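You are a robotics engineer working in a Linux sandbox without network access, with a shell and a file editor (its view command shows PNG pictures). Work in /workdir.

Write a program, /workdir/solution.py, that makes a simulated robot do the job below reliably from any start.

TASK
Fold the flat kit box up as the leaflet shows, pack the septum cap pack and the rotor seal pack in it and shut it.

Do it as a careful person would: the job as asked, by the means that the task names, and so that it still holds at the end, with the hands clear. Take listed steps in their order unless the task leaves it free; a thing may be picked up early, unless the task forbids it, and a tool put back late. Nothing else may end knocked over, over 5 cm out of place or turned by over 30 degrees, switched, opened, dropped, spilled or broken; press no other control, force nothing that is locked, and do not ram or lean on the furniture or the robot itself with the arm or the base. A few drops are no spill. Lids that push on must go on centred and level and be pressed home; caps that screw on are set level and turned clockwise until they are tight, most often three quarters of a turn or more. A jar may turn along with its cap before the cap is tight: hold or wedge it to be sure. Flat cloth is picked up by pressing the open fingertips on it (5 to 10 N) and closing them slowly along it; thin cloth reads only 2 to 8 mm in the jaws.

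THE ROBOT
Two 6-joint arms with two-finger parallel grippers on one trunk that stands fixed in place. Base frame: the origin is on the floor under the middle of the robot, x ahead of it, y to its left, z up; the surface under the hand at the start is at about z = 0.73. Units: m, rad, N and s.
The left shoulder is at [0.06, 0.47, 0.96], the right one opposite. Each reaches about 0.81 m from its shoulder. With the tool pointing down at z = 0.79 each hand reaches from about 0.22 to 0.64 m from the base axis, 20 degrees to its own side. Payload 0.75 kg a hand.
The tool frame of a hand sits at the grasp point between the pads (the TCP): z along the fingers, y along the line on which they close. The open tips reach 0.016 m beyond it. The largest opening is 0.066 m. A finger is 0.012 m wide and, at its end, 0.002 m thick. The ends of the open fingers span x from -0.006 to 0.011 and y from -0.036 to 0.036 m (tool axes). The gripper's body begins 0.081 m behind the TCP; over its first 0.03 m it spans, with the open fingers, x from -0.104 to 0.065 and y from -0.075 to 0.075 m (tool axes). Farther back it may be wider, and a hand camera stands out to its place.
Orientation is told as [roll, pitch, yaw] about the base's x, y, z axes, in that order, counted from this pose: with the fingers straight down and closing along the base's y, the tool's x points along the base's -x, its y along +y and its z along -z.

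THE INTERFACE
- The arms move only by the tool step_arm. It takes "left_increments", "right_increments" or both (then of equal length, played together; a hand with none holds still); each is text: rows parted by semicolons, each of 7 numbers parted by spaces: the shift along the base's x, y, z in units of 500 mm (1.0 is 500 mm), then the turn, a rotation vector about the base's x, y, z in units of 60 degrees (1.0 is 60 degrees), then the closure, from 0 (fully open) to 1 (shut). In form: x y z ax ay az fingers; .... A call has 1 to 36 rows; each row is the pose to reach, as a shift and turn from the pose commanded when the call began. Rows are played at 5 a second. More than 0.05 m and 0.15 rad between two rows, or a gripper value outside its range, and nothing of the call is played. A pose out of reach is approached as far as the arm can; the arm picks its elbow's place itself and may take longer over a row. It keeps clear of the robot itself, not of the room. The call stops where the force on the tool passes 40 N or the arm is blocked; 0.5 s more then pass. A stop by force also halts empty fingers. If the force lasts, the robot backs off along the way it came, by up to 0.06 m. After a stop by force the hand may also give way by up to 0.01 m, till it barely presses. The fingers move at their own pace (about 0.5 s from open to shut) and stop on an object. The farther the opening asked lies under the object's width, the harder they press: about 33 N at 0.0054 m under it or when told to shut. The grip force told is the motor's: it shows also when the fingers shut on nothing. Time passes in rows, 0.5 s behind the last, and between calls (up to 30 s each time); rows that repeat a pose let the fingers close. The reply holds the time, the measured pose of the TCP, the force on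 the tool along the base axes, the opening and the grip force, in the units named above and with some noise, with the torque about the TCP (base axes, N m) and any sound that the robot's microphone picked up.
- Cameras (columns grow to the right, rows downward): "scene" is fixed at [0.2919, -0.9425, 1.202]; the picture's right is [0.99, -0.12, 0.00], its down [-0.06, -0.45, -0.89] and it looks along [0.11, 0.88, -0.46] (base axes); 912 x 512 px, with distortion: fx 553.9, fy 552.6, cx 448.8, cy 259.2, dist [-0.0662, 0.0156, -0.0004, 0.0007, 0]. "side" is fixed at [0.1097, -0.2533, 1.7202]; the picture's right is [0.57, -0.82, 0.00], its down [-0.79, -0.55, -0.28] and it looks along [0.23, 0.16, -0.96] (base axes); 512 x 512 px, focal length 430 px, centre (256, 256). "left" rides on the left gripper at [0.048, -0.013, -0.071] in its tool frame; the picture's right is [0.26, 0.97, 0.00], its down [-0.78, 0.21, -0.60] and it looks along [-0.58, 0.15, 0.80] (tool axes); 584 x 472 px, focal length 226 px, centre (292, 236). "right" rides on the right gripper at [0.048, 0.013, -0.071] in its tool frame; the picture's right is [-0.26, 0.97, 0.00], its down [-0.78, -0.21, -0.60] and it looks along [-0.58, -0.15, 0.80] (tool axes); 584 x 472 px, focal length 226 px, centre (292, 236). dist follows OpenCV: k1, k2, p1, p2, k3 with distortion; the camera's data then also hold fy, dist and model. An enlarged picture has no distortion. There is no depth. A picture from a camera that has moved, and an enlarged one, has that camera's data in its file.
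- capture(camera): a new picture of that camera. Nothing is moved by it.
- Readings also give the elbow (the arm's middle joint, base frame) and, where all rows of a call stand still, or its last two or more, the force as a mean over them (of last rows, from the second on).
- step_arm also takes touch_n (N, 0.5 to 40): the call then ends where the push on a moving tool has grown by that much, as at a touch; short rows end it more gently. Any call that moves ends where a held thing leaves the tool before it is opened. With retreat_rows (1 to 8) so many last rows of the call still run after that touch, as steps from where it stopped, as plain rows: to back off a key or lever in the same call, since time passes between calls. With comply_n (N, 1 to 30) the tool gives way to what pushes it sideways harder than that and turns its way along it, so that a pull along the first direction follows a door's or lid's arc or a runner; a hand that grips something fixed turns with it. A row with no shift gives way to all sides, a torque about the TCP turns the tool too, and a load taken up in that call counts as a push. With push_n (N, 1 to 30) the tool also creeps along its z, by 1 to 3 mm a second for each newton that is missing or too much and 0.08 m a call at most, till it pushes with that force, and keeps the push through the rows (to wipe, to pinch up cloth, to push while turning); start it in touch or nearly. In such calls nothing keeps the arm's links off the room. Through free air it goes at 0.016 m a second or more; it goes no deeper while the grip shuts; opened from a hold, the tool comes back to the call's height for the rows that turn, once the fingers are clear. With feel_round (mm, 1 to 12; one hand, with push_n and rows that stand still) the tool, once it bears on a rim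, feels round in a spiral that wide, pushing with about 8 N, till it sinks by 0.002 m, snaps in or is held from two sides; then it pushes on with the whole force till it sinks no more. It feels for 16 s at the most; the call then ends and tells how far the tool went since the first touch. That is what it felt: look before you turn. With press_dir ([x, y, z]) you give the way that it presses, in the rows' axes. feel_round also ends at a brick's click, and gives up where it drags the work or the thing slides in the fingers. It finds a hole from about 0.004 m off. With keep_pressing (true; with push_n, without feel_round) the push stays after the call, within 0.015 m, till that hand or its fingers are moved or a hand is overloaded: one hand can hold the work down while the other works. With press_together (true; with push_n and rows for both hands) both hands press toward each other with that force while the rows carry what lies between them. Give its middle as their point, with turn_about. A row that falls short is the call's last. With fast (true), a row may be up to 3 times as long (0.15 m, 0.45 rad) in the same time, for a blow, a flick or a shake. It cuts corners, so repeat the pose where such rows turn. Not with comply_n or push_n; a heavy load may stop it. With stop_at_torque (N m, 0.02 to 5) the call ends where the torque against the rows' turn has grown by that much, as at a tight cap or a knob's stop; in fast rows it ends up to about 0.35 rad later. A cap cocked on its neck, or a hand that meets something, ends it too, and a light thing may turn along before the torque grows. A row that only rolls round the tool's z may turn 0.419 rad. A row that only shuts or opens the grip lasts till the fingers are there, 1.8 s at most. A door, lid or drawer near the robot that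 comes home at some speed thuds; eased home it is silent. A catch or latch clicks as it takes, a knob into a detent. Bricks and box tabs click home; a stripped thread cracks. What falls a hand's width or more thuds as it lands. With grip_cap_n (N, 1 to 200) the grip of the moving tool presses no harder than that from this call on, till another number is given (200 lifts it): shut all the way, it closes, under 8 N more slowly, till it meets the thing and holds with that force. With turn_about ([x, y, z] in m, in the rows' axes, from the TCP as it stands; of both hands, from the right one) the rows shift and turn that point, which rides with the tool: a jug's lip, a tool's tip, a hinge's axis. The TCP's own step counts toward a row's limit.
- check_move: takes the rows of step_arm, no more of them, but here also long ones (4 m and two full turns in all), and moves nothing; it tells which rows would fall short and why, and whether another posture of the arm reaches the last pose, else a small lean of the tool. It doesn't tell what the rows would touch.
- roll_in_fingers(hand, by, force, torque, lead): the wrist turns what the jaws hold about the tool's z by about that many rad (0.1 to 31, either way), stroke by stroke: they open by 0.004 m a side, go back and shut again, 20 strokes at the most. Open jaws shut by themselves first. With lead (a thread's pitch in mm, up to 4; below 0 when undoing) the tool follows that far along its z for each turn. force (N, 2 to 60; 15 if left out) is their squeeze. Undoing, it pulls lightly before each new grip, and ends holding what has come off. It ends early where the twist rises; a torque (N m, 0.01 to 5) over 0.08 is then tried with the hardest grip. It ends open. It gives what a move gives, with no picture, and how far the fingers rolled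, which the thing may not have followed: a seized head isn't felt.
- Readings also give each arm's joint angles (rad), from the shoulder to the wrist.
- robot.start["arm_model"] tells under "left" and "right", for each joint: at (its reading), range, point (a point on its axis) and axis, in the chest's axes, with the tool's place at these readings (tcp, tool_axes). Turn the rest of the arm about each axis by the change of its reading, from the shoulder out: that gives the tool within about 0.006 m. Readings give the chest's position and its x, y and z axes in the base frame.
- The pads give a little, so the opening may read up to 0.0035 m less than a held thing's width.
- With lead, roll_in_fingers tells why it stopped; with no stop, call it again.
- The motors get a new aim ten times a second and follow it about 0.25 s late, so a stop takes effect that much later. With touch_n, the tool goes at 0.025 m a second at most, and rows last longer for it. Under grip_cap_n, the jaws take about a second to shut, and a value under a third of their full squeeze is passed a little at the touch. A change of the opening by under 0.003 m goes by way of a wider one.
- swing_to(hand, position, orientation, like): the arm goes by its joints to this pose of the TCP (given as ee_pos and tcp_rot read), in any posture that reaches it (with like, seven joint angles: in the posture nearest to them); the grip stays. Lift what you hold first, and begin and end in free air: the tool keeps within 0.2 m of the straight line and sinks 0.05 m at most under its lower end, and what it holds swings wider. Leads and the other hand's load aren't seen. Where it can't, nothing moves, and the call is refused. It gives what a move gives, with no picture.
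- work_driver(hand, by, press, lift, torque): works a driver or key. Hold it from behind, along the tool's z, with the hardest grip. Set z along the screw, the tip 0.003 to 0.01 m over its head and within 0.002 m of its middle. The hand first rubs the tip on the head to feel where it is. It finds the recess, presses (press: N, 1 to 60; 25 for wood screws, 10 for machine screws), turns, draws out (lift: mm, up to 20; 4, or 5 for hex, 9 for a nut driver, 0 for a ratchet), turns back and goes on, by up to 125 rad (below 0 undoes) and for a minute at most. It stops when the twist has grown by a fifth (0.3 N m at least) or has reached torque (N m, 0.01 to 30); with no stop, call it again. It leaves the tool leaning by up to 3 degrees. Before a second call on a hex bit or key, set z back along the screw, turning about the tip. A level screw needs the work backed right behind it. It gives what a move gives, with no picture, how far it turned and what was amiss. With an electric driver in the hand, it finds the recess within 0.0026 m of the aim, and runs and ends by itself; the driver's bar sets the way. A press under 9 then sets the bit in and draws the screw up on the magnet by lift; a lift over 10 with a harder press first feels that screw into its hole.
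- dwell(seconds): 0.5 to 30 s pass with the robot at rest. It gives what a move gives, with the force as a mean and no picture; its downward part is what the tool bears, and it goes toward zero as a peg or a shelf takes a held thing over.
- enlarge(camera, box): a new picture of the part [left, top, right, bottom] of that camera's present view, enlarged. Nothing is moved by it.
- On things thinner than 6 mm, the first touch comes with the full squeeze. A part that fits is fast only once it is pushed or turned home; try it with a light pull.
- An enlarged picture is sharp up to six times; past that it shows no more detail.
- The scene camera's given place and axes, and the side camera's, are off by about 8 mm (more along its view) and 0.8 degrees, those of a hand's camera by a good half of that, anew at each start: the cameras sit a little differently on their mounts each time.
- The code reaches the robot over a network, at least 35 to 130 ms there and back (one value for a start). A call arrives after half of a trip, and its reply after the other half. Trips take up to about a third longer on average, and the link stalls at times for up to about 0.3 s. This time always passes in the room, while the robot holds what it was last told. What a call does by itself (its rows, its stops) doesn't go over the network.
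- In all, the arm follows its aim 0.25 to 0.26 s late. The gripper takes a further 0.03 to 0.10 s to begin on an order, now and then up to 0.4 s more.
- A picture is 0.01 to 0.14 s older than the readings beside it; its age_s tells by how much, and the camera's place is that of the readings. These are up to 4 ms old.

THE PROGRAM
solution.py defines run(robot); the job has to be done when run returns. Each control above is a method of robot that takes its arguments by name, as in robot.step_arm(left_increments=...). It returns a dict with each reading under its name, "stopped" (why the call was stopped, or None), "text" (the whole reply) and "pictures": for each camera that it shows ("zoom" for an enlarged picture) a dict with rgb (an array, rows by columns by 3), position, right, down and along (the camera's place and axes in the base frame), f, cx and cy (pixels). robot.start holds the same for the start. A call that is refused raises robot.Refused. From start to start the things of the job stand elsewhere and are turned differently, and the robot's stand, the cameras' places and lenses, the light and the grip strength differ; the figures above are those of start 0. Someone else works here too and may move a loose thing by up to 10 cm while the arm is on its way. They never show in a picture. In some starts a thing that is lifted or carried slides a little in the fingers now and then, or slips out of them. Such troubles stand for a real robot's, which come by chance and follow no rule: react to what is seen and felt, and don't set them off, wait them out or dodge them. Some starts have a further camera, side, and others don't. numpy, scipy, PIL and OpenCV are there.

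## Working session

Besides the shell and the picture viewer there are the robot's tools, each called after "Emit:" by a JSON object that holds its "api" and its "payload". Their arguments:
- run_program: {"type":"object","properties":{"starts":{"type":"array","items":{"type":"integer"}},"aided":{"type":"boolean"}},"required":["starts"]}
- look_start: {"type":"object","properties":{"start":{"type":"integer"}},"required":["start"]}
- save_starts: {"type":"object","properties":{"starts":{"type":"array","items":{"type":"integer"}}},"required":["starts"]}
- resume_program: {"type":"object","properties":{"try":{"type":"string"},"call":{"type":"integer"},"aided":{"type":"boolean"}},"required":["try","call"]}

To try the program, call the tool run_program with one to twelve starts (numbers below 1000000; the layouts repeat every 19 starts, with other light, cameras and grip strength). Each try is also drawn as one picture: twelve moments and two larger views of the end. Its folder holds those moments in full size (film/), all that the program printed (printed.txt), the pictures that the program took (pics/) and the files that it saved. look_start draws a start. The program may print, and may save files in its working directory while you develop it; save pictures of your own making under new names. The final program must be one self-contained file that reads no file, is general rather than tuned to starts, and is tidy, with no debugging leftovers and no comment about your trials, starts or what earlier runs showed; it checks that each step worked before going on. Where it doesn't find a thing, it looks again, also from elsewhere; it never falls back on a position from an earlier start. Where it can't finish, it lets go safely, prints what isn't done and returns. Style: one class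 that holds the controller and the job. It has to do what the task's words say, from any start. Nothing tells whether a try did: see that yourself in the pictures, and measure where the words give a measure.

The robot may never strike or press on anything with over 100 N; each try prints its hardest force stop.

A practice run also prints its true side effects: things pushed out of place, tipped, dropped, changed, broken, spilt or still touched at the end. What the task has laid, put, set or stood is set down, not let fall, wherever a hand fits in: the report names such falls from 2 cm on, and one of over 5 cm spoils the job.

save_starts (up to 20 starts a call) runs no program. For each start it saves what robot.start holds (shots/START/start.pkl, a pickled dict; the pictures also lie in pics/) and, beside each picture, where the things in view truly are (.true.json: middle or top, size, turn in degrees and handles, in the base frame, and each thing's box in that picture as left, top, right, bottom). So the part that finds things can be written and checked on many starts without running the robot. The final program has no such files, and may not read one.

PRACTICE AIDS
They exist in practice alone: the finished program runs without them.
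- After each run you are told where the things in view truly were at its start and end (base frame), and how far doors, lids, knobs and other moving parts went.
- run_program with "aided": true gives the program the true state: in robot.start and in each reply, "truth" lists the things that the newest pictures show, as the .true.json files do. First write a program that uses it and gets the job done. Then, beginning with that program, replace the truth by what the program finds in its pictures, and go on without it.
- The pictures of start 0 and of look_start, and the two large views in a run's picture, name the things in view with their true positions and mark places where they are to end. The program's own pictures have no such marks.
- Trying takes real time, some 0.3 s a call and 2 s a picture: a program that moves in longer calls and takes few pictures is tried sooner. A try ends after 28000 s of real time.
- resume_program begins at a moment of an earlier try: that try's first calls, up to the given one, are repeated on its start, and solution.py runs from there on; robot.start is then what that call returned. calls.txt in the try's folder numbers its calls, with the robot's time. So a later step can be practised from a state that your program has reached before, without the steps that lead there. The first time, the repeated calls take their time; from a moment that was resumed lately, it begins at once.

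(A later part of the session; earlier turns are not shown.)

```bash
cd /workdir; sed -n 330,800p src/steps.py
```

```text
    def lock_front(self, front, top, heading):
        """The back of a left finger stands the front wall up. The right hand comes down astride
        it and shuts the inner wall over the ears, and the left one presses the tabs home."""
        def astride(heading, radius, roll, room, **more):
            y, z = self.on_inner_wall(90, 40, heading, radius)
            gap = (73.1 + room - y) * cos(roll) - max(49.7 - z, 0) * sin(roll)
            return self.pad("right", -50, y - 2, z, -90, gap, 1, roll, **more)

        def press(push, squeeze):
            self.play({"left": [ridge(56, 50, push=push, pull=0.2 * push), dict(rows=2)],
                       "right": [astride(265, 37, -12, 0, order=0)]}, grip_cap_n=squeeze)

        ridge = partial(self.flat, 48)
        keys = [(*self.on_inner_wall(front, top, heading, 18, 16), 25)]
        for angle, way in np.linspace((front, heading), (84, max(heading, 165)), 7):
            keys.append((*self.on_inner_wall(angle, top, way, 18, 3),
                         np.interp(angle, (35, 80), (25, 60))))
        self.clicks = 0
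        self.travel("left", ridge(*keys[0]), 110)
        self.move("left", *[ridge(*key) for key in between(keys + [(54, 53, 62)], 6)], dict(rows=1))
        self.travel("right", astride(140, 30, 0, 14), 105)
        keys = between([(140, 30, 0, 14), (200, 28, 0, 7), (245, 36, -12, 2)], 8)
        self.move("right", *[astride(*key) for key in keys])
        self.move("right", astride(265, 37, -12, 0, order=0, rows=3), dict(rows=2), grip_cap_n=30)
        for push, squeeze in 2 * ((2, 30), (6, 30), (10, 30), (14, 30), (14, 3), (19, 3), (23, 3)):
            if self.clicks < 2:
                press(push, squeeze)
        if self.clicks:
            press(23, 3)
        self.play({"left": [ridge(56, 56, 62, rows=2), ridge(85, 64, 62, speed=60)],
                   "right": [astride(230, 35, -12, 10, rows=2)]}, grip_cap_n=200)
        self.move("right", dict(p=self.aim["right"]["p"] + 45 * UP))

    def fold_on_lid(self, panel, attempt):
        """Lays a wing or the flap right over onto the lid, so that it springs back to upright."""
        self.focus = -200
        self.bring_box((388 if panel == "near wing" else 362, 42, 0))
        if self.fold[panel] < 5:
            self.stand_aside("left")
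            return self.crease("right", panel, attempt)
        self.hold("left", -25 * PANELS[panel][2][0], -141, (34, 37, 40))
        self.turn_over("right", panel, self.fold[panel],
                       *((120 + 4 * self.turns[panel], -18, (0, 10)) if panel == "flap" else (172,)))

    def lid_slope(self):
        return self.fold["back wall"] + self.fold["lid"]

    def on_lid(self, back, lid, distance):
        """y and z of the point on the lid's outer face at this distance from its hinge."""
        legs = ((47.8, back), (distance, back + lid), (CARD / 2, back + lid - 90))
        return [-71.7, CARD / 2] + sum(np.array([-cos(a), sin(a)]) * size for size, a in legs)

    def behind_lid(self, back, lid, distance, clear=0):
        """The way that lays the right fingertips on the lid's outer face, or clear of it."""
        way = self.pad("right", 0, 0, 0, gap=30, lean=np.interp(back + lid, (60, 120), (52, 42)))
        normal = yawed(self.box[2]) @ [0, -sin(back + lid), -cos(back + lid)]
        p = placed(self.box, [-30, *self.on_lid(back, lid, distance)])
        return dict(way, p=p + normal * (clear + 6 * abs(normal @ way["R"][:, 0])), speed=70)

    def brace(self):
        """Presses the left fingertips on the front wall so that the box can't tip forward."""
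        self.hold("left", 34, 62, (42,), z=51, force=14, gap=30)

    def tip_lid_up(self, attempt):
        """Creases the lid's hinge by swinging the lid up on its near wing."""
        def at(angle, gap):
            y, z = self.on_lid(0, angle, 92) + 24 * np.array([sin(angle), cos(angle)])
            return self.pad("right", -76, y, z, gap=gap, lean=35 - angle)

        start, top = max(self.fold["lid"], 0), 68 + 2 * attempt
        self.travel("right", at(start, 36))
        self.move("right", at(start, 36), dict(gap=0, rows=3))
        self.move("right", *[at(angle, 0) for angle in np.linspace(start, top, 14)], dict(rows=1))
        self.move("right", *[at(angle, 0) for angle in np.linspace(top, 30, 7)],
                  dict(gap=36, rows=2), dict(p=at(30, 0)["p"] + 60 * UP))

    def sweep_lid(self, ending):
        """Comes in behind the lid and pushes close to its hinge, so that the back wall stands
        before the wings come down on the ears."""
        back, lid = self.fold["back wall"], self.fold["lid"]
        lift, start = max(0, 68 - back - lid), np.interp(back + lid, (42, 66), (100, 18))
        lifted, bent = (back + 0.15 * lift, lid + 0.85 * lift), max(lid + 10, 40)
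        keys = between([(back, lid, start), (*lifted, start), (*lifted, 16),
                        (max(back + 8, 35), bent, 20), (93, bent, 38)] + ending, 6)
        near = self.behind_lid(*keys[0], clear=14)
        far = dict(near, p=near["p"] - 45 * yawed(self.box[2])[:, 1])
        self.travel("right", far, self.on_lid(back, lid, 133)[1] + 40)
        self.move("right", near, *[self.behind_lid(*key) for key in keys], dict(rows=1))

    def raise_back(self, attempt):
        self.focus = -200
        self.bring_box((384, 42, 0), 25)
        self.brace()
        if self.lid_slope() < 17:
            return self.tip_lid_up(attempt)
        self.sweep_lid([])
        self.move("right", *[self.behind_lid(*key, 38) for key in between([(90, 40), (42, 30)], 7)])
        self.move("right", dict(p=self.aim["right"]["p"] - 90 * yawed(self.box[2])[:, 1]))

    def pack(self, name, attempt):
        self.focus = 0
        self.loose = [other for other in self.loose if other != name]
        x, y, _ = placed(self.box, [PACK_PLACE[name], 0, 0])
        self.locate(name)
        self.carry(name, [np.array([x, y, self.box[2] + yaw]) for yaw in (-90, 90)], CARD, 62)
        self.locate(name)

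    def shut(self, attempt):
        """The right hand lowers the lid, the left one tucks the flap in and presses it home.
        The flap's spring against the inner wall is what keeps the lid shut."""
        def tuck(lid, flap, radius, clear=0):
            heading = 90 + lid + flap
            y, z = (self.on_lid(90, lid, 133) + radius * np.array([-cos(heading), sin(heading)])
                    + (CARD / 2 + clear) * np.array([-sin(heading), -cos(heading)]))
            return self.pad("left", 20, y + 4, z - 4, gap=30, lean=45, speed=60)

        self.focus, flap = 0, self.fold["flap"]
        if self.lid_slope() > 155:
            self.travel("left", self.flat(0, 50, 76))
            return self.press_lid(12)
        self.bring_box((384, 42, 0), 25)
        self.brace()
        self.sweep_lid([(90, 50, 70), (88, 54, 70)])
        self.holding.pop("left")
        self.move("left", dict(force=np.zeros(6)), dict(p=self.aim["left"]["p"] + 10 * UP, rows=2),
                  tuck(80, 50, 40, 12), tuck(66, flap - 5, 48, 30))
        self.move("right", dict(self.behind_lid(88, 67, 70), speed=30))
        keys = between([(flap, 24, 15), (flap, 24, 0), (112, 24, 0)], 8)
        self.move("left", *[tuck(66, *key) for key in keys])
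        keys = between([(66, 112, 24), (74, 106, 22), (82, 99, 9)], 4)
        self.play({"left": [tuck(*key) for key in keys],
                   "right": [self.behind_lid(88, key[0] + 2, 70) for key in keys]})
        self.move("left", tuck(82, 90, 5, 25), self.flat(0, 85, 80), self.flat(0, 50, 76))
        self.press_lid(8, self.behind_lid(88, 86, 40, clear=70))

    def press_lid(self, push, *retreat):
        """Presses the lid's front edge down; the right hand may retreat meanwhile."""
        self.move("left", self.flat(0, 50, 51, speed=30), self.flat(0, 50, 51, push=push), dict(rows=2))
        if retreat:
            self.move("right", *retreat)
        self.move("left", dict(force=np.zeros(6), rows=2), self.flat(0, 60, 75, speed=40))

    # ------------------------------------------------------------------ the job

    def packed(self, name):
        """Whether a pack lies flat in the box, the first one leaving room for the second."""
        x, y = within(self.box, footprint(name, self.packs[name])).T
        return (not self.tipped[name] and np.abs(y).max() < 75 and x.max() < 85
                and x.min() > (-7 if PACK_PLACE[name] > 0 else -85))

    def steps(self):
        """What has to be done, in order: its name, the part that it folds, its check and one try
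        at it."""
        fold = self.fold
        for side in ("far side", "near side"):
            yield (f"fold the {side} up", side, lambda: self.turns[side] > 1 and fold[side] > 85,
                   partial(self.fold_side, side))
        for ear in ("far back ear", "near back ear", "far front ear", "near front ear"):
            yield f"fold the {ear} in", ear, lambda: fold[ear] > 79, partial(self.fold_ear, ear)
        yield ("roll the front wall over and lock it", "inner wall",
               lambda: fold["front wall"] > 80 and fold["wall top"] + fold["inner wall"] > 160,
               self.fold_front)
        for panel, least in (("far wing", 80), ("flap", 52), ("near wing", 80)):
            yield (f"fold the {panel} up", panel, lambda: fold[panel] > least,
                   partial(self.fold_on_lid, panel))
        yield "raise the back wall", "lid", lambda: fold["back wall"] > 24, self.raise_back
        for name in PACKS:
            yield f"pack the {name}", None, partial(self.packed, name), partial(self.pack, name)
        yield "shut the lid", "lid", lambda: self.lid_slope() > 174, self.shut

    def attempt(self, action, *arguments):
        """Does the action; if that goes wrong, says why and takes the hands back."""
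        try:
            action(*arguments)
            return True
        except (RuntimeError, self.robot.Refused) as trouble:
            print(f"Interrupted: {trouble}")
            self.withdraw()
            return False

    def prepare(self):
        """Finds the blank and the packs, and clears the table for the work."""
        if not any(self.attempt(self.survey, n) and self.calibrated for n in range(4)):
            return False
        if not all(any(self.attempt(self.locate, name) for _ in range(2)) for name in PACKS):
            return False
        self.loose = list(PACKS)
        for _ in range(6):
            for name in PACKS:
                if not self.out_of_the_way(name, self.packs[name]):
                    self.attempt(self.put_aside, name)
        return self.attempt(self.look)

    def achieve(self, part, done, action):
        """Tries the action and looks, until the step is seen to be done."""
        self.part = part
        for attempt in range(10):
            if done():
                break
            self.attempt(action, attempt)
            if not (self.attempt(self.look) or self.attempt(self.look)):
                return False
        self.folded += [part] * (part is not None)
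        return done()

    def do(self):
        steps = self.steps()
        undone = [] if self.prepare() else ["find the flat box and both packs"]
        for name, *step in steps:
            if undone or not self.achieve(*step):
                undone.append(name)
        self.withdraw()
        print("Not done: " + "; ".join(undone) if undone else "The box is folded, packed and shut.")


def run(robot):
    KitBoxJob(robot).do()
```

```bash
cd /workdir; cat src/looks.py src/packs.py
```

```text
    # ------------------------------------------------------------------ looking

    def views(self, cameras, whole=False):
        """New pictures with their cameras' poses. The scene camera's shows the box's
        surroundings or, if asked, the whole table."""
        views = []
        for camera in cameras:
            if camera in HANDS:
                reply = self.robot.capture(camera=camera)
            else:
                reply = self.robot.enlarge(camera=camera, box=self.framing(whole))
            self.reading = {**self.reading, **reply}
            picture = reply["pictures"][camera if camera in HANDS else "zoom"]
            view, mount, joints = read_picture(picture), given_pose(picture), None
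            if view:
                if camera in HANDS:
                    (p, R), joints = self.tcp(camera), self.joints(camera)
                    mount = dict(place=R.T @ (mount["place"] - p) - TIP, axes=R.T @ mount["axes"])
                view.update(camera=camera, mount=mount, joints=joints, slack=PLAY[camera])
                views.append(dict(view, **camera_pose(view, self.errors[camera])))
        return views

    def framing(self, whole):
        """The part of the scene camera's picture that holds the box."""
        picture = self.robot.start["pictures"]["scene"]
        size = np.array(picture["rgb"].shape[1::-1])
        if whole:
            return [0, 0, *size.tolist()]
        view = dict(given_pose(picture), f=picture["f"], centre=[picture["cx"], picture["cy"]])
        room = [*lattice((-150, 170), (-310, 230), (0, 60)), (0, -150, 190)]
        uv = project(view, placed(self.box, room))
        first = np.clip(uv.min(0), 0, size - 20)
        return [*first.tolist(), *np.clip(uv.max(0), first + 20, size).tolist()]

    def survey(self, attempt):
        """Finds the blank, and on it the errors of both arms and all cameras."""
        self.errors = {camera: 0 * size for camera, size in ERRORS.items()}
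        for hand in HANDS if attempt else ():
            self.swing(hand, np.array([270 + 60 * (attempt % 3), 140 * SIDE[hand] - 50, 260]))
        self.box = find_blank(self.views(ERRORS, whole=True))
        for hand in HANDS:
            self.swing(hand, REST[hand])
        sightings = []
        self.sight("scene", sightings)
        for hand in HANDS[::-1]:
            for way in self.viewpoints(hand):
                self.move(hand, *self.route(hand, way, 55))
                self.sight(hand, sightings)
            self.move(hand, *self.route(hand, dict(p=REST[hand], R=TOOL_DOWN, gap=OPEN), 90))
        cameras, box = [seen["camera"] for seen in sightings], self.box
        if "scene" in cameras and min(map(cameras.count, HANDS)) >= 5:
            self.look()
            self.calibrated = np.abs(self.box - box).max() < 3

    def viewpoints(self, hand):
        """Ways from which the hand's camera sees the flat blank with the wrist turned widely."""
        side = SIDE[hand]
        for x, y, z, lean, azimuth, roll in (
            (0, 0, 150, 10, 50, 0), (-30, 0, 110, 15, 0, 60), (40, 20, 90, 25, 60, 120),
            (20, -50, 80, 25, 130, 70), (-40, -10, 70, 20, 90, -20), (60, -20, 70, 30, 80, -60),
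            (-60, 0, 60, 10, 20, 30), (30, 0, 60, 30, 20, 80),
        ):
            p = placed(self.box, [x, 20 + side * (90 - y), z])
            R = (yawed(-side * azimuth) @ about_y(-np.radians(lean))
                 @ yawed(side * (azimuth - roll)) @ TOOL_DOWN)
            for _ in range(30):
                if p[0] > 255 and self.reaches(hand, dict(p=p, R=R)):
                    yield dict(p=p, R=R, gap=OPEN)
                    break
                back = (SHOULDER[hand] - p) * [1, 1, 0]
                distance = np.linalg.norm(back)
                p = p + (10 * back / distance if distance > 480 else [8, 0, 4])

    def sight(self, camera, sightings):
        """Adds a camera's sighting of the flat blank, and calibrates anew."""
        count = sum(seen["camera"] == camera for seen in sightings)
        slack = ROUGH / (1 + count) ** 1.5 if camera in HANDS else np.repeat([30, 0.03], 3)
        for view in self.views([camera]):
            if seen := sighting(dict(view, slack=slack), self.box):
                sightings.append(seen)
                aims = {hand: self.solve(hand, self.aim[hand]) for hand in HANDS}
                self.box, self.errors = calibrated(sightings, self.box, self.errors)
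                for hand, q in aims.items():
                    self.aim[hand]["p"], self.aim[hand]["R"] = forward(hand, q, self.errors[hand])

    def overlook(self, sideways):
        """Views of the box from the scene camera and from the hands that aren't holding it.
        The front wall and the lid are also viewed along their hinges."""
        if self.part == "lid":
            self.holding.clear()
        ys = {"left": max(self.focus, 90 if self.holding else 60),
              "right": min(self.focus, -40 if self.holding else -20)}
        if self.lid_slope() > 12:
            ys["right"] = -200
        free = [hand for hand in HANDS if hand not in self.holding]
        if free:
            self.play({hand: self.route(hand, self.hover(hand, ys[hand]), 90) for hand in free})
        views = self.views(free + ["scene"])
        hand, y = CHAINS.get(self.part, (None, 0))
        if sideways and hand in free:
            way = self.reachable(hand, (
                [self.pad(hand, x, y + SIDE[hand] * back, 200, 90, OPEN, lean=20)]
                for back in (0, 40, 80, 120) for x in (-110, -80, -50)))[0]
            self.move(hand, *self.route(hand, way, 200))
            views += self.views([hand])
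            self.move(hand, *self.route(hand, self.hover(hand, ys[hand]), 200))
        return views

    def look(self, sideways=True):
        """Finds how the box now lies and is folded, and notices packs that have been moved."""
        parts = [self.part] if self.part and (sideways or self.part not in CHAINS) else []
        for attempt in range(4):
            views = self.overlook(sideways)
            known = np.r_[self.box, list(self.fold.values())]
            state, fit = tracked(views, known, parts)
            if fit < 0.55 or fit < self.fit - 0.12:
                others = [tracked(views, relocated(views, known, parts), parts),
                          tracked(views, state, self.folded + parts)]
                state, fit = max([(state, fit + 0.03)] + others, key=lambda item: item[1])
            if fit > 0.4:
                self.box, self.fit = state[:3], fit
                self.fold.update(zip(NAMES, state[3:]))
                if np.abs(state - known)[:2].max() < 45:
                    break
            else:
                self.holding.clear()
                self.focus = (0, -120, 100, 0)[attempt]
        else:
            raise RuntimeError("the box is not seen")
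        for name in self.loose:
            fit, pose, _ = find_pack(views, name)
            if fit > 0.65:
                self.packs[name] = pose

    def see_pack(self, name):
        """Whether the left hand's camera has the pack in full view; notes how it lies."""
        fit, pose, tipped = find_pack(self.views(["left"]), name, self.packs[name])
        if fit > 0.3:
            self.packs[name], self.tipped[name] = pose, tipped
        return fit > 0.5

    def locate(self, name):
        """Finds a pack exactly from just above it; if it isn't there, looks over the table."""
        for outlook in (None, (330, 230), (470, 180), (300, 60), (420, 330), (450, 20)):
            if outlook:
                way = dict(p=np.r_[outlook, 210.0], R=TOOL_DOWN, gap=OPEN)
                self.move("left", *self.route("left", way, 210))
                _, self.packs[name], _ = find_pack(self.views(["left", "scene"], whole=True), name)
            for _ in range(3):
                spot = self.packs.get(name)
                if spot is None:
                    break
                self.move("left", *self.route("left", self.over_pack(name), 90))
                clear = self.see_pack(name)
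                if np.abs(self.packs[name] - spot)[:2].max() < 20:
                    if clear:
                        return
                    break
        raise RuntimeError(f"the {name} is not seen")

    def over_pack(self, name):
        """The way from which the left hand's camera looks down on a pack."""
        spot = self.packs[name][:2]
        away = spot - SHOULDER["left"][:2]
        frame = [*spot, np.degrees(np.arctan2(away[1], away[0])) + 90]
        return self.reachable("left", (
            [self.pad("left", 0, back, 100, gap=OPEN, lean=lean, frame=frame)]
            for back in (15, 45, -15, 75) for lean in (15, 25, 5, 35, 45)))[0]


# ---------------------------------------------------------------------- the packs in pictures

def colours(view):
    """For each pack the pixels that have its colour, even if glare has paled it."""
    light, warm, yellow = cv2.split(view["tone"])
    dark = rise(light, -0.2, -0.7)
    blue = (warm < 0.08) & (yellow < -0.24) & (warm + yellow < -0.22 - 0.3 * dark)
    red = (view["tone"] + view["cast"]) @ np.float32([0, 1, -1.1]) > 0.14 + 0.35 * dark
    return {"septum cap pack": blue, "rotor seal pack": red}


def pack_spots(view, name):
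    """Places on the table, within the arms' reach, where the view shows a pack's colour."""
    mask = cv2.morphologyEx(np.uint8(view["colours"][name]), cv2.MORPH_OPEN, np.ones((2, 2)))
    mask = cv2.morphologyEx(mask, cv2.MORPH_CLOSE, np.ones((9, 9)))
    _, _, stats, middles = cv2.connectedComponentsWithStats(mask)
    spots = on_level(view, middles[1:], 14)
    sizes = stats[1:, cv2.CC_STAT_AREA] * np.sum((spots - view["place"]) ** 2, 1) / view["f"] ** 2
    return list(spots[(sizes > 250) & (np.abs(spots[:, :2] - [470, 80]) < [300, 400]).all(1), :2])


def close_up(view, name, spot):
    """A small view straight at the spot, with a map of how far each pixel speaks for the pack."""
    table, card, known = cv2.split(view["kinds"])
    own, anyone = view["colours"][name], np.logical_or(*view["colours"].values())
    gain = np.where(anyone, 2.0 * own - 1, 0.8 * known - 1.8 * table - 0.7 * card)
    ahead = np.r_[spot, 12] - view["place"]
    distance = np.linalg.norm(ahead)
    right = np.cross(view["axes"][:, 1], ahead)
    axes = np.column_stack([right, np.cross(ahead, right), ahead])
    close = dict(view, f=0.7 * distance, centre=(80, 80), axes=axes / np.linalg.norm(axes, axis=0))
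    rays = np.c_[lattice(*[np.arange(-79.5, 80)] * 2)[:, ::-1], np.full(160 ** 2, close["f"])]
    uv = project(view, view["place"] + rays @ close["axes"].T)
    return dict(close, gain=pixel(np.float32(gain), uv.reshape(160, 160, 2)))


def fit_pack(closes, spot, sizes):
    """The pose (x, y, yaw) near the spot at which a block of these sizes best covers the pack in
    the close-ups; the sum of what speaks for it; and how clearly the best of them shows it."""
    def outline(close, pose, margin=0):
        corners = placed(pose, BLOCK * (sizes + margin))
        points = np.int32(16 * np.clip(project(close, corners) - 0.5, -999, 999))
        mask = np.zeros(close["gain"].shape, np.uint8)
        return cv2.fillConvexPoly(mask, cv2.convexHull(points), 1, shift=4).view(bool)

    def rate(pose):
        return sum(close["gain"][outline(close, pose)].sum() for close in closes)

    def clearness(close):
        inside, around = outline(close, pose), outline(close, pose, 20) & ~outline(close, pose, 6)
        return (close["gain"][inside].sum() / (inside.sum() + 1)
                - np.maximum(close["gain"][around], 0).sum() / (around.sum() + 1))

    pose = max(lattice(*[range(-24, 25, 12)] * 2, range(-90, 90, 18)) + [*spot, 0], key=rate)
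    for step in (8, 6, 4, 3, 2, 1.5, 1, 0.7):
        pose = max(pose + lattice(*[(0, -step, step)] * 3) * [1, 1, 1.3], key=rate)
    return pose, rate(pose), max(map(clearness, closes))


def find_pack(views, name, expected=None):
    """How clearly the views show a pack, its pose, and whether it lies on its side."""
    views = [dict(view, colours=colours(view)) for view in views]
    spots = [spot for view in views for spot in pack_spots(view, name)]
    best, tried = (0, None, False), []
    for spot in spots + ([] if expected is None or not views else [expected[:2]]):
        if all(np.linalg.norm(spot - other) > 30 for other in tried):
            tried.append(spot)
            closes = [close_up(view, name, spot) for view in views]
            flat, tipped = (fit_pack(closes, spot, PACKS[name][[0, *order]])
                            for order in ((1, 2), (2, 1)))
            on_side = bool(tipped[1] > 1.04 * flat[1] and tipped[2] > max(flat[2], 0.7))
            pose, _, clearness = tipped if on_side else flat
            if clearness > best[0]:
                best = clearness, pose, on_side
    return best
```

```bash
cd /workdir; for s in 48 56 52; do echo == $s; awk '/shut\//{f=1} f' runs/063_start$s/trace.txt | head -3 >/dev/null; n=$(grep -n "pack the rotor" runs/063_start$s/trace.txt | tail -1 | cut -d: -f1); tail -n +$n runs/063_start$s/trace.txt | head -24 | cut -c1-260; done; ls runs/063_start48 runs/063_start48/film
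```

```text
== 48
# 519 t=1101 pack the rotor seal pack:  q68 [395.  50.   0.] 1.2s
520 hold/travel l at[34 62 64] e[2 -1 3] dR[-0.1 -0. -0. ] F5 w29.8/30.0 g0 box[0 0] 
521 brace/hold l at[34 62 55] e[3 -1 0] dR[-0.1 -0.3 0.7] F20 w30.1/30.0 g1 box[0 0] 
522 sweep_lid/travel r at[-30 -185  51] e[-1 0 0] dR[-0.  0.2 0.4] F8 w29.7/30.0 g0 box[0 -1] 
523 shut/sweep_lid r at[-30 -19 94] e[0 -4 -2] dR[-0.2 0.6 0.2] F8 w29.7/30.0 g0 box[0 0] back=90 lid=48 nbe=90
524 achieve/shut l at[20 111 105] e[-1 0 -2] dR[0.4 0.4 -0.2] F12 w29.6/30.0 g0 box[0 0] 
525 achieve/shut r at[-30 -11 82] e[0 -3 1] dR[0.1 0.5 -0.1] F13 w29.6/30.0 g0 box[0 2] lid=60
526 achieve/shut l at[20 56 81] e[5 2 1] dR[0. -0.4 0.3] F12 w29.7/30.0 g0 box[2 1] lid=62 flap=102
527 achieve/shut l at[20 65 61] e[5 4 1] dR[0. -0.3 0.8] F7 w29.6/30.0 g0 r at[-30 -5 64] e[3 -1 9] dR[0.6 0.2 -0.3] F21 w29.8/30.0 g0 box[3 3] lid=72 flap=94
528 achieve/shut l at[0 50 76] e[7 4 0] dR[0.3 -0.1 0.9] F11 w0.1/0.0 g24 box[6 -1] back=86 lid=83 flap=62
529 shut/press_lid l at[0 50 51] e[7 -1 3] dR[-0.2 -0.7 0.7] F20 w0.1/0.0 g24 box[6 -9] lid=91 flap=2
530 shut/press_lid r at[-30 -41 128] e[-5 -2 -4] dR[-0.2 0.9 0.6] F15 w30.0/30.0 g0 box[6 -9] 
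531 shut/press_lid l at[0 60 75] e[-1 0 0] dR[-0.2 0.4 0.1] F12 w0.1/0.0 g24 box[6 -9] lid=82 flap=27
532 look/overlook l at[ 0 155 116] e[2 -2 1] dR[0.1 -0.3 0. ] F6 w66.0/66.0 g0 r at[ 0 -295 116] e[-6 -2 -2] dR[-0.  1.2 0. ] F11 w66.0/66.0 g0 box[5 -9] back=50 lid=51 flap=35
536 look/overlook r at[-110 -140 202] e[-3 -1 -1] dR[-0.1 0.7 0.3] F11 w66.0/66.0 g0 box[5 -9] nbe=88
538 look/overlook r at[ 0 -295 116] e[-5 0 0] dR[0.2 0.9 0. ] F5 w66.0/66.0 g0 box[5 -9] 
# 538 t=1155 shut the lid: back=49 lid=52 flap=23 ffe=84 fbe=79 fw=89 nfe=85 nbe=85 nw=106 (ERR flap-12 nw+15) q59 [400.  42.  -2.] 10.4s
539 hold/travel l at[34 62 64] e[1 -1 2] dR[-0.2 -0.5 -0.2] F5 w30.1/30.0 g0 box[0 -1] 
540 brace/hold l at[34 62 55] e[1 -1 0] dR[-0.1 -0.1 0.5] F22 w30.1/30.0 g0 box[0 -1] 
541 sweep_lid/travel r at[-30 -163  65] e[-4 -1 -1] dR[-0.1 0.3 0.2] F4 w29.9/30.0 g0 box[0 -1] 
542 shut/sweep_lid r at[-30 -19 94] e[3 0 1] dR[0.4 0.1 -0.2] F4 w29.8/30.0 g0 box[0 -1] back=82 lid=62 flap=37
543 achieve/shut l at[20 98 141] e[0 1 -1] dR[0.4 0.7 -0.1] F9 w30.1/30.0 g0 box[0 -1] 
544 achieve/shut r at[-30 -11 82] e[2 1 3] dR[0.5 0.1 -0.4] F12 w29.9/30.0 g0 box[0 -1] back=84 lid=70
545 achieve/shut l at[20 56 81] e[3 1 0] dR[-0.1 0.1 0.5] F10 w30.1/30.0 g0 box[ 1 -15] lid=73 flap=60
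== 56
# 475 t=1017 pack the rotor seal pack: flap=59 q64 [386.  43.   0.] 1.0s
476 hold/travel l at[34 62 64] e[2 0 2] dR[0.5 -0.6 -0. ] F8 w30.0/30.0 g0 box[0 -1] 
477 brace/hold l at[34 62 55] e[2 -3 1] dR[-0.5 -0.4 0.4] F22 w30.3/30.0 g1 box[1 -1] 
478 sweep_lid/travel r at[-30 -188  54] e[-4 0 0] dR[-0.2 -0.1 -0.2] F8 w29.8/30.0 g0 box[1 -1] 
479 shut/sweep_lid r at[-30 -19 94] e[2 -1 0] dR[0.1 0.4 -0.3] F11 w29.8/30.0 g0 box[1 -1] back=90 lid=49 nbe=90
480 achieve/shut l at[20 111 108] e[-4 1 -2] dR[-0.2 0.7 -0.2] F11 w30.0/30.0 g0 box[1 0] 
481 achieve/shut r at[-30 -11 82] e[2 1 1] dR[-0.  0.4 -0.1] F11 w29.7/30.0 g0 box[1 2] lid=62
482 achieve/shut l at[20 56 81] e[4 4 -1] dR[-0.1 -0.1 0.4] F12 w30.0/30.0 g0 box[3 -1] back=87 lid=68 flap=95
483 achieve/shut l at[20 65 61] e[4 4 0] dR[-0.4 -0.  1.1] F7 w29.9/30.0 g0 r at[-30 -5 64] e[6 3 11] dR[0.9 0.1 -0.4] F21 w29.5/30.0 g0 box[5 1] back=91 lid=72 flap=92
484 achieve/shut l at[0 50 76] e[10 10 2] dR[-0.2 -0.2 1.9] F23 w0.0/0.0 g23 box[12 1] back=87 lid=75 flap=87
485 shut/press_lid l at[20 57 69] e[0 0 0] dR[0. 0. 0.] F14 w0.0/0.0 g0 box[19 -4] in=87 back=86 lid=77 flap=89
#    FAIL 485 row 6 (left hand):  40 N (the read shut/press_lid
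494 look/overlook l at[ 0 155 116] e[1 1 1] dR[0. -0.1 0.2] F10 w66.0/66.0 g0 r at[ 0 -295 116] e[1 0 0] dR[0.1 -0.3 -0.2] F5 w65.7/66.0 g0 box[22 -3] back=51 lid=45 flap=62 nbe=87
498 look/overlook r at[-110 -140 202] e[0 2 0] dR[0.5 -0.2 0.1] F6 w65.7/66.0 g0 box[22 -3] 
500 look/overlook r at[ 0 -295 116] e[0 0 -2] dR[-0.3 0.4 0.2] F4 w65.7/66.0 g0 box[22 -3] 
# 500 t=1080 shut the lid: back=51 lid=45 nw=94 q61 [408.  40.  -6.] 2.3s
501 hold/travel l at[34 62 64] e[-2 0 -2] dR[0.3 -0.1 -0.2] F7 w30.0/30.0 g0 box[0 0] 
502 brace/hold l at[34 62 55] e[0 -1 0] dR[-0.1 -0.1 0.1] F21 w30.0/30.0 g0 box[0 0] 
503 sweep_lid/travel r at[-30 -164  64] e[-2 -3 -5] dR[-0.8 0.2 0.4] F4 w29.9/30.0 g0 box[1 -1] 
504 shut/sweep_lid r at[-30 -19 94] e[1 1 4] dR[0.7 0.1 0.1] F3 w29.9/30.0 g0 box[1 -1] back=84 lid=56 nbe=89
505 achieve/shut l at[20 111 108] e[0 2 -1] dR[0.1 0.4 0.3] F14 w29.8/30.0 g0 box[1 -1] 
506 achieve/shut r at[-30 -11 82] e[3 3 7] dR[0.9 0.2 -0. ] F11 w29.9/30.0 g0 box[1 0] lid=66
507 achieve/shut l at[20 56 81] e[5 3 1] dR[-0.1 -0.  0.7] F14 w30.1/30.0 g0 box[1 -1] lid=69 flap=90
508 achieve/shut l at[20 65 61] e[2 3 1] dR[-0.3 -0.3 0.3] F6 w30.2/30.0 g0 r at[-30 -5 64] e[2 4 10] dR[1.1 0.1 -0.1] F16 w29.9/30.0 g0 box[1 -3] back=87 lid=78 flap=75
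== 52
# 483 t=1048 pack the rotor seal pack:  q67 [398.  53.  -1.] 1.0s
484 hold/travel l at[34 62 64] e[4 -1 4] dR[-0.2 -0.9 -0.2] F4 w29.6/30.0 g0 box[0 -1] 
485 brace/hold l at[34 62 55] e[2 -1 1] dR[-0.2 -0.6 0.1] F23 w29.6/30.0 g0 box[0 -2] 
486 sweep_lid/travel r at[-30 -189  57] e[-2 0 0] dR[-0.1 -0.1 0.2] F8 w29.9/30.0 g0 box[0 -2] 
487 shut/sweep_lid r at[-30 -19 94] e[2 -3 -1] dR[-0.  0.5 -0.3] F11 w30.0/30.0 g0 box[1 -2] back=91 lid=49
488 achieve/shut l at[20 111 103] e[-5 1 -4] dR[0.2 0.7 0.1] F12 w29.6/30.0 g0 box[0 -1] 
489 achieve/shut r at[-30 -11 82] e[2 1 2] dR[0.3 0.1 -0.2] F12 w29.9/30.0 g0 box[1 4] lid=60
490 achieve/shut l at[20 56 81] e[2 4 -1] dR[0.1 0.2 0.6] F11 w29.8/30.0 g1 box[2 1] lid=63 flap=106
491 achieve/shut l at[20 65 61] e[-1 4 -3] dR[0.5 0.5 0.5] F3 w30.0/30.0 g0 r at[-30 -5 64] e[1 1 3] dR[0.4 -0. -0.1] F12 w29.8/30.0 g0 box[2 1] lid=76 flap=98
492 achieve/shut l at[0 50 76] e[5 9 -3] dR[0.1 0.7 1.3] F13 w0.0/0.0 g26 box[5 -2] back=86 lid=82 flap=92 nbe=89
493 shut/press_lid l at[0 50 51] e[1 0 1] dR[-0.2 0.1 0. ] F26 w0.0/0.0 g25 box[ 4 -12] lid=85 flap=94
494 shut/press_lid r at[-30 -41 128] e[-5 -1 -4] dR[-0.2 0.8 0.1] F14 w30.0/30.0 g0 box[ 4 -12] 
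495 shut/press_lid l at[0 60 75] e[-5 1 -2] dR[-0.1 1.  0.1] F12 w0.0/0.0 g26 box[ 4 -13] flap=92
496 look/overlook l at[-2 155 116] e[-1 1 -2] dR[0.2 0.4 0.1] F6 w66.0/66.0 g0 r at[ 2 -295 116] e[-5 -1 -4] dR[-0.3 0.8 -0.4] F11 w65.5/66.0 g0 box[ 4 -13] 
500 look/overlook r at[-110 -140 202] e[-1 2 0] dR[0.5 0.1 -0.2] F11 w65.5/66.0 g0 box[ 4 -13] 
502 look/overlook r at[ 2 -295 116] e[-1 0 0] dR[0.1 0.5 -0.1] F5 w65.5/66.0 g0 box[ 4 -13] 
# 502 t=1103 shut the lid: back=86 lid=85 (ERR flap-28) q69 [402.  42.  -3.] 2.3s
503 shut/travel l at[0 50 82] e[-1 0 -1] dR[-0.2 0.7 -0.2] F9 w0.0/0.0 g26 box[0 -2] 
504 shut/press_lid l at[0 50 51] e[2 0 1] dR[0.6 -0.7 0.4] F26 w0.0/0.0 g25 box[0 -2] lid=93 flap=86
505 shut/press_lid l at[0 60 75] e[-1 1 -1] dR[0.4 0.2 0.2] F13 w0.0/0.0 g26 box[0 -2] 
506 look/overlook l at[-6 155 116] e[0 -1 1] dR[-0.6 -0.2 -0.1] F7 w65.9/66.0 g0 r at[ 6 -295 116] e[-2 0 -2] dR[-0.1 0.8 -0.2] F9 w65.5/66.0 g0 box[0 -2] 
510 look/overlook r at[-110 -140 202] e[-2 2 -1] dR[0.5 0.3 -0.3] F9 w65.5/66.0 g0 box[0 -2] 
512 look/overlook r at[ 6 -295 116] e[-2 0 0] dR[-0.1 0.4 -0.1] F4 w65.5/66.0 g0 box[0 -2] 
# 512 t=1132 shut the lid: lid=92 (ERR flap-22) q76 [403.  41.  -3.] 2.5s
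runs/063_start48:
calls.txt
film
film.png
log.txt
looks
pics
printed.txt
solution.py
state_0068.pkl
state_0133.pkl
state_0171.pkl
state_0195.pkl
state_0223.pkl
state_0235.pkl
state_0246.pkl
state_0378.pkl
state_0410.pkl
state_0431.pkl
state_0464.pkl
state_0491.pkl
state_0505.pkl
state_0519.pkl
trace.txt

runs/063_start48/film:
00_0s.png
01_58s.png
02_103s.png
03_171s.png
04_273s.png
05_383s.png
06_603s.png
07_795s.png
08_988s.png
09_1234s.png
10_1445s.png
11_1739s.png
```

```bash
cd /workdir; for s in 41 48 56 52 39; do echo == $s; grep -n -E "tip_lid|sweep_lid|raise_back|raise the back|brace" runs/063_start$s/trace.txt | head -18 | cut -c1-200; done
```

```text
== 41
305:390 brace/hold l at[34 62 55] e[0 1 0] dR[0.1 0.1 0.6] F25 w29.6/30.0 g0 box[2 0] 
306:391 tip_lid_up/travel r at[-76 -212  33] e[1 -2 -1] dR[-0. -0.6 0.1] F9 w35.8/36.0 g0 box[2 0] 
307:392 raise_back/tip_lid_up r at[-76 -212  27] e[3 1 3] dR[0.3 -0.3 -0.6] F15 w1.9/0.0 g33 box[4 1] nw=91
308:393 raise_back/tip_lid_up r at[-76 -133  98] e[2 3 6] dR[0.7 -0.4 0. ] F17 w2.2/0.0 g34 box[4 1] back=7 lid=58 nw=89
309:394 raise_back/tip_lid_up r at[-76 -188 128] e[1 0 5] dR[-0. -0.2 -0.5] F6 w35.9/36.0 g0 box[4 0] lid=24
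313:# 401 t=857 raise the back wall: lid=21 q68 [394.  51.   1.] 3.5s
315:403 brace/hold l at[34 62 55] e[3 -2 -3] dR[-0.1 -0.6 0.6] F16 w30.1/30.0 g0 box[2 2] 
316:404 sweep_lid/travel r at[-30 -265  28] e[7 1 3] dR[0.1 -0.7 -0.4] F8 w30.0/30.0 g0 box[2 2] tilt1 
317:406 raise_back/sweep_lid r at[-30 -45 78] e[-1 -1 -1] dR[-0.2 0.3 0.4] F12 w30.0/30.0 g0 box[11 84] tilt20 back=4 lid=38
318:407 achieve/raise_back r at[-30 -125  68] e[-3 0 -4] dR[-0.3 0.7 0.6] F4 w30.0/30.0 g0 box[12 82] tilt6 back=2 lid=30
319:408 achieve/raise_back r at[-30 -215  68] e[-2 1 0] dR[0. 0.7 0.4] F13 w30.0/30.0 g0 box[11 83] back=-0 lid=24
326:# 422 t=924 raise the back wall: fbe=88 q67 v8 [404. 134.  -6.] 13.2s
336:# 434 t=941 raise the back wall:  q70 [384.  37.   0.] 2.1s
338:436 brace/hold l at[34 62 55] e[-1 1 0] dR[-0.  0.1 0.3] F23 w29.9/30.0 g0 box[1 -1] 
339:437 sweep_lid/travel r at[-30 -266  24] e[2 0 -1] dR[0. 0.1 0.2] F9 w29.4/30.0 g0 box[1 -1] 
340:439 raise_back/sweep_lid r at[-30 -45 78] e[0 -4 -1] dR[-0.2 0.7 -0.2] F13 w29.4/30.0 g0 box[2 -1] tilt1 back=89 lid=45
341:440 achieve/raise_back r at[-30 -125  68] e[-5 -1 -1] dR[0.1 0.6 0.2] F4 w29.4/30.0 g0 box[2 -1] back=42 lid=28
342:441 achieve/raise_back r at[-30 -215  68] e[-5 -1 -2] dR[0.2 0.5 0.1] F12 w29.4/30.0 g0 box[2 -1] lid=26
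== 48
364:466 brace/hold l at[34 62 55] e[2 0 0] dR[-0. -0.3 0.5] F21 w29.8/30.0 g0 box[0 -2] 
365:467 tip_lid_up/travel r at[-76 -212  33] e[1 -1 0] dR[-0.2 -0.1 0.1] F6 w35.7/36.0 g0 box[0 -2] 
366:468 raise_back/tip_lid_up r at[-76 -212  27] e[2 -1 1] dR[-0.1 0. -0.4] F21 w1.9/0.0 g31 box[0 -1] 
367:469 raise_back/tip_lid_up r at[-76 -133  98] e[1 -1 3] dR[0.4 0.2 -0.3] F22 w1.7/0.0 g31 box[0 -1] back=5 lid=60 nw=91
368:470 raise_back/tip_lid_up r at[-76 -188 128] e[-1 1 0] dR[0.1 0.3 0.1] F7 w35.8/36.0 g0 box[0 -1] lid=25
372:# 477 t=1005 raise the back wall: lid=23 q71 [393.  48.   1.] 3.5s
374:479 brace/hold l at[34 62 55] e[-1 0 0] dR[-0.1 -0.2 0.1] F19 w29.9/30.0 g1 box[0 -1] 
375:480 sweep_lid/travel r at[-30 -264  30] e[4 0 0] dR[-0.3 -0.5 -0.4] F10 w29.8/30.0 g0 box[0 -1] 
376:482 raise_back/sweep_lid r at[-30 -45 78] e[1 -3 -1] dR[-0.1 0.4 0. ] F13 w29.8/30.0 g0 box[1 -1] tilt1 back=88 lid=47
377:483 achieve/raise_back r at[-30 -125  68] e[-4 0 -1] dR[0.1 0.6 0.5] F4 w29.8/30.0 g0 box[1 -1] back=41 lid=29
378:484 achieve/raise_back r at[-30 -215  68] e[-3 0 0] dR[0.3 0.2 0.2] F12 w29.8/30.0 g0 box[1 -1] 
382:# 491 t=1048 raise the back wall: back=38 nw=91 q65 [393.  49.   1.] 3.5s
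408:521 brace/hold l at[34 62 55] e[3 -1 0] dR[-0.1 -0.3 0.7] F20 w30.1/30.0 g1 box[0 0] 
409:522 sweep_lid/travel r at[-30 -185  51] e[-1 0 0] dR[-0.  0.2 0.4] F8 w29.7/30.0 g0 box[0 -1] 
410:523 shut/sweep_lid r at[-30 -19 94] e[0 -4 -2] dR[-0.2 0.6 0.2] F8 w29.7/30.0 g0 box[0 0] back=90 lid=48 nbe=90
424:540 brace/hold l at[34 62 55] e[1 -1 0] dR[-0.1 -0.1 0.5] F22 w30.1/30.0 g0 box[0 -1] 
425:541 sweep_lid/travel r at[-30 -163  65] e[-4 -1 -1] dR[-0.1 0.3 0.2] F4 w29.9/30.0 g0 box[0 -1] 
426:542 shut/sweep_lid r at[-30 -19 94] e[3 0 1] dR[0.4 0.1 -0.2] F4 w29.8/30.0 g0 box[0 -1] back=82 lid=62 flap=37
== 56
334:422 brace/hold l at[34 62 55] e[-1 0 1] dR[0.1 -0.  0.1] F33 w30.2/30.0 g0 box[1 0] 
335:423 tip_lid_up/travel r at[-76 -212  33] e[-1 0 -2] dR[-0.7 0.3 0.2] F6 w36.0/36.0 g0 box[2 -1] 
336:424 raise_back/tip_lid_up r at[-76 -212  27] e[3 0 1] dR[0.1 -0.3 -0.3] F16 w1.9/0.0 g29 box[2 -1] nw=91
337:425 raise_back/tip_lid_up r at[-76 -133  98] e[3 1 2] dR[0.8 0.7 -0.4] F16 w2.1/0.0 g29 box[2 -1] back=5 lid=60
338:426 raise_back/tip_lid_up r at[-76 -188 128] e[-2 -1 0] dR[0.4 0.5 -0.2] F7 w35.9/36.0 g0 box[2 -1] lid=24
342:# 433 t=922 raise the back wall: lid=21 (ERR nw+7) q65 [386.  42.   1.] 3.1s
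344:435 brace/hold l at[34 62 55] e[1 -1 0] dR[-0.4 -0.3 0.4] F22 w30.1/30.0 g0 box[0 0] 
345:436 sweep_lid/travel r at[-30 -265  29] e[7 -2 1] dR[0.3 -0.7 -0.5] F7 w30.1/30.0 g0 box[0 0] top=91
346:438 raise_back/sweep_lid r at[-30 -45 78] e[1 -2 0] dR[0.2 -0.2 -0.3] F11 w30.1/30.0 g0 box[1 0] back=87 lid=47 nbe=89
347:439 achieve/raise_back r at[-30 -125  68] e[-6 2 -1] dR[-0.5 0.4 -0.1] F4 w30.1/30.0 g0 box[1 0] back=42 lid=29 nbe=87
348:440 achieve/raise_back r at[-30 -215  68] e[-5 3 -1] dR[-0.1 0.6 0.1] F12 w30.1/30.0 g0 box[1 0] lid=27 fbe=89
352:# 447 t=964 raise the back wall: back=37 lid=26 (ERR nw+6) q61 [385.  44.   1.] 3.0s
378:477 brace/hold l at[34 62 55] e[2 -3 1] dR[-0.5 -0.4 0.4] F22 w30.3/30.0 g1 box[1 -1] 
379:478 sweep_lid/travel r at[-30 -188  54] e[-4 0 0] dR[-0.2 -0.1 -0.2] F8 w29.8/30.0 g0 box[1 -1] 
380:479 shut/sweep_lid r at[-30 -19 94] e[2 -1 0] dR[0.1 0.4 -0.3] F11 w29.8/30.0 g0 box[1 -1] back=90 lid=49 nbe=90
393:502 brace/hold l at[34 62 55] e[0 -1 0] dR[-0.1 -0.1 0.1] F21 w30.0/30.0 g0 box[0 0] 
394:503 sweep_lid/travel r at[-30 -164  64] e[-2 -3 -5] dR[-0.8 0.2 0.4] F4 w29.9/30.0 g0 box[1 -1] 
395:504 shut/sweep_lid r at[-30 -19 94] e[1 1 4] dR[0.7 0.1 0.1] F3 w29.9/30.0 g0 box[1 -1] back=84 lid=56 nbe=89
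== 52
338:430 brace/hold l at[34 62 55] e[3 2 2] dR[0. -0.4 0.7] F27 w29.7/30.0 g0 box[2 -1] top=90
339:431 tip_lid_up/travel r at[-76 -211  34] e[-1 -1 -2] dR[-0.8 0.2 0.2] F7 w35.8/36.0 g0 box[2 -1] 
340:432 raise_back/tip_lid_up r at[-76 -211  28] e[1 1 1] dR[-0. -0.1 -0.2] F15 w2.1/0.0 g33 box[2 -1] nw=91
341:433 raise_back/tip_lid_up r at[-76 -133  98] e[2 2 4] dR[1.2 0.4 0. ] F15 w2.0/0.0 g33 box[2 -1] back=8 lid=57 nw=89
342:434 raise_back/tip_lid_up r at[-76 -188 128] e[0 1 2] dR[0.4 0.4 -0.1] F6 w35.7/36.0 g0 box[2 -1] lid=23
346:# 441 t=949 raise the back wall: lid=22 q67 [396.  49.  -0.] 3.7s
348:443 brace/hold l at[34 62 55] e[2 -1 1] dR[-0.1 -0.5 0.1] F23 w29.9/30.0 g0 box[0 -1] 
349:444 sweep_lid/travel r at[-30 -265  27] e[6 1 3] dR[0.6 -0.9 -0.3] F8 w29.9/30.0 g0 box[0 -1] 
350:446 raise_back/sweep_lid r at[-30 -45 78] e[1 -2 1] dR[-0.1 -0.2 -0.2] F13 w29.9/30.0 g0 box[1 -1] top=91 back=88 lid=45
351:447 achieve/raise_back r at[-30 -125  68] e[-2 -1 -2] dR[-0.3 0.5 0.1] F4 w29.9/30.0 g0 box[1 -1] back=42 lid=28
352:448 achieve/raise_back r at[-30 -215  68] e[-4 -1 0] dR[-0.1 0.6 -0.1] F11 w29.9/30.0 g0 box[1 -1] lid=26
356:# 455 t=992 raise the back wall: back=38 q60 [397.  49.  -0.] 3.6s
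382:485 brace/hold l at[34 62 55] e[2 -1 1] dR[-0.2 -0.6 0.1] F23 w29.6/30.0 g0 box[0 -2] 
383:486 sweep_lid/travel r at[-30 -189  57] e[-2 0 0] dR[-0.1 -0.1 0.2] F8 w29.9/30.0 g0 box[0 -2] 
384:487 shut/sweep_lid r at[-30 -19 94] e[2 -3 -1] dR[-0.  0.5 -0.3] F11 w30.0/30.0 g0 box[1 -2] back=91 lid=49
== 39
312:405 brace/hold l at[34 62 55] e[1 2 0] dR[0.2 -0.2 0.2] F25 w29.6/30.0 g0 box[1 0] 
313:406 tip_lid_up/travel r at[-76 -212  33] e[1 -1 -1] dR[-0.4 -0. -0.3] F6 w36.0/36.0 g0 box[1 0] 
314:407 raise_back/tip_lid_up r at[-76 -212  27] e[2 -1 1] dR[-0.  0. -0.6] F17 w1.9/0.0 g28 box[1 0] nw=92
315:408 raise_back/tip_lid_up r at[-76 -133  98] e[2 1 4] dR[0.5 0.2 0.2] F18 w1.9/0.0 g28 box[2 0] back=4 lid=61 nw=89
316:409 raise_back/tip_lid_up r at[-76 -188 128] e[1 -1 -2] dR[-0.1 0.2 -0.1] F6 w35.9/36.0 g0 box[2 0] lid=25
320:# 416 t=930 raise the back wall: lid=24 q68 [391.  49.   0.] 3.2s
322:418 brace/hold l at[34 62 55] e[2 -2 0] dR[-0.1 -0.4 0.2] F21 w29.8/30.0 g0 box[1 0] 
323:419 sweep_lid/travel r at[-30 -264  29] e[5 1 2] dR[0.3 -0.8 0.1] F9 w29.8/30.0 g0 box[1 0] 
324:421 raise_back/sweep_lid r at[-30 -45 78] e[3 -4 0] dR[-0.1 0. -0.4] F12 w29.8/30.0 g0 box[1 0] top=91 back=86 lid=48
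325:422 achieve/raise_back r at[-30 -125  68] e[-3 -2 -1] dR[-0.1 0.7 0.1] F4 w29.8/30.0 g0 box[1 0] back=40 lid=29
326:423 achieve/raise_back r at[-30 -215  68] e[-3 -2 -1] dR[0.1 0.5 -0.4] F12 w29.8/30.0 g0 box[1 0] back=37
330:# 430 t=973 raise the back wall: back=37 nw=93 q58 [391.  49.   0.] 3.5s
```

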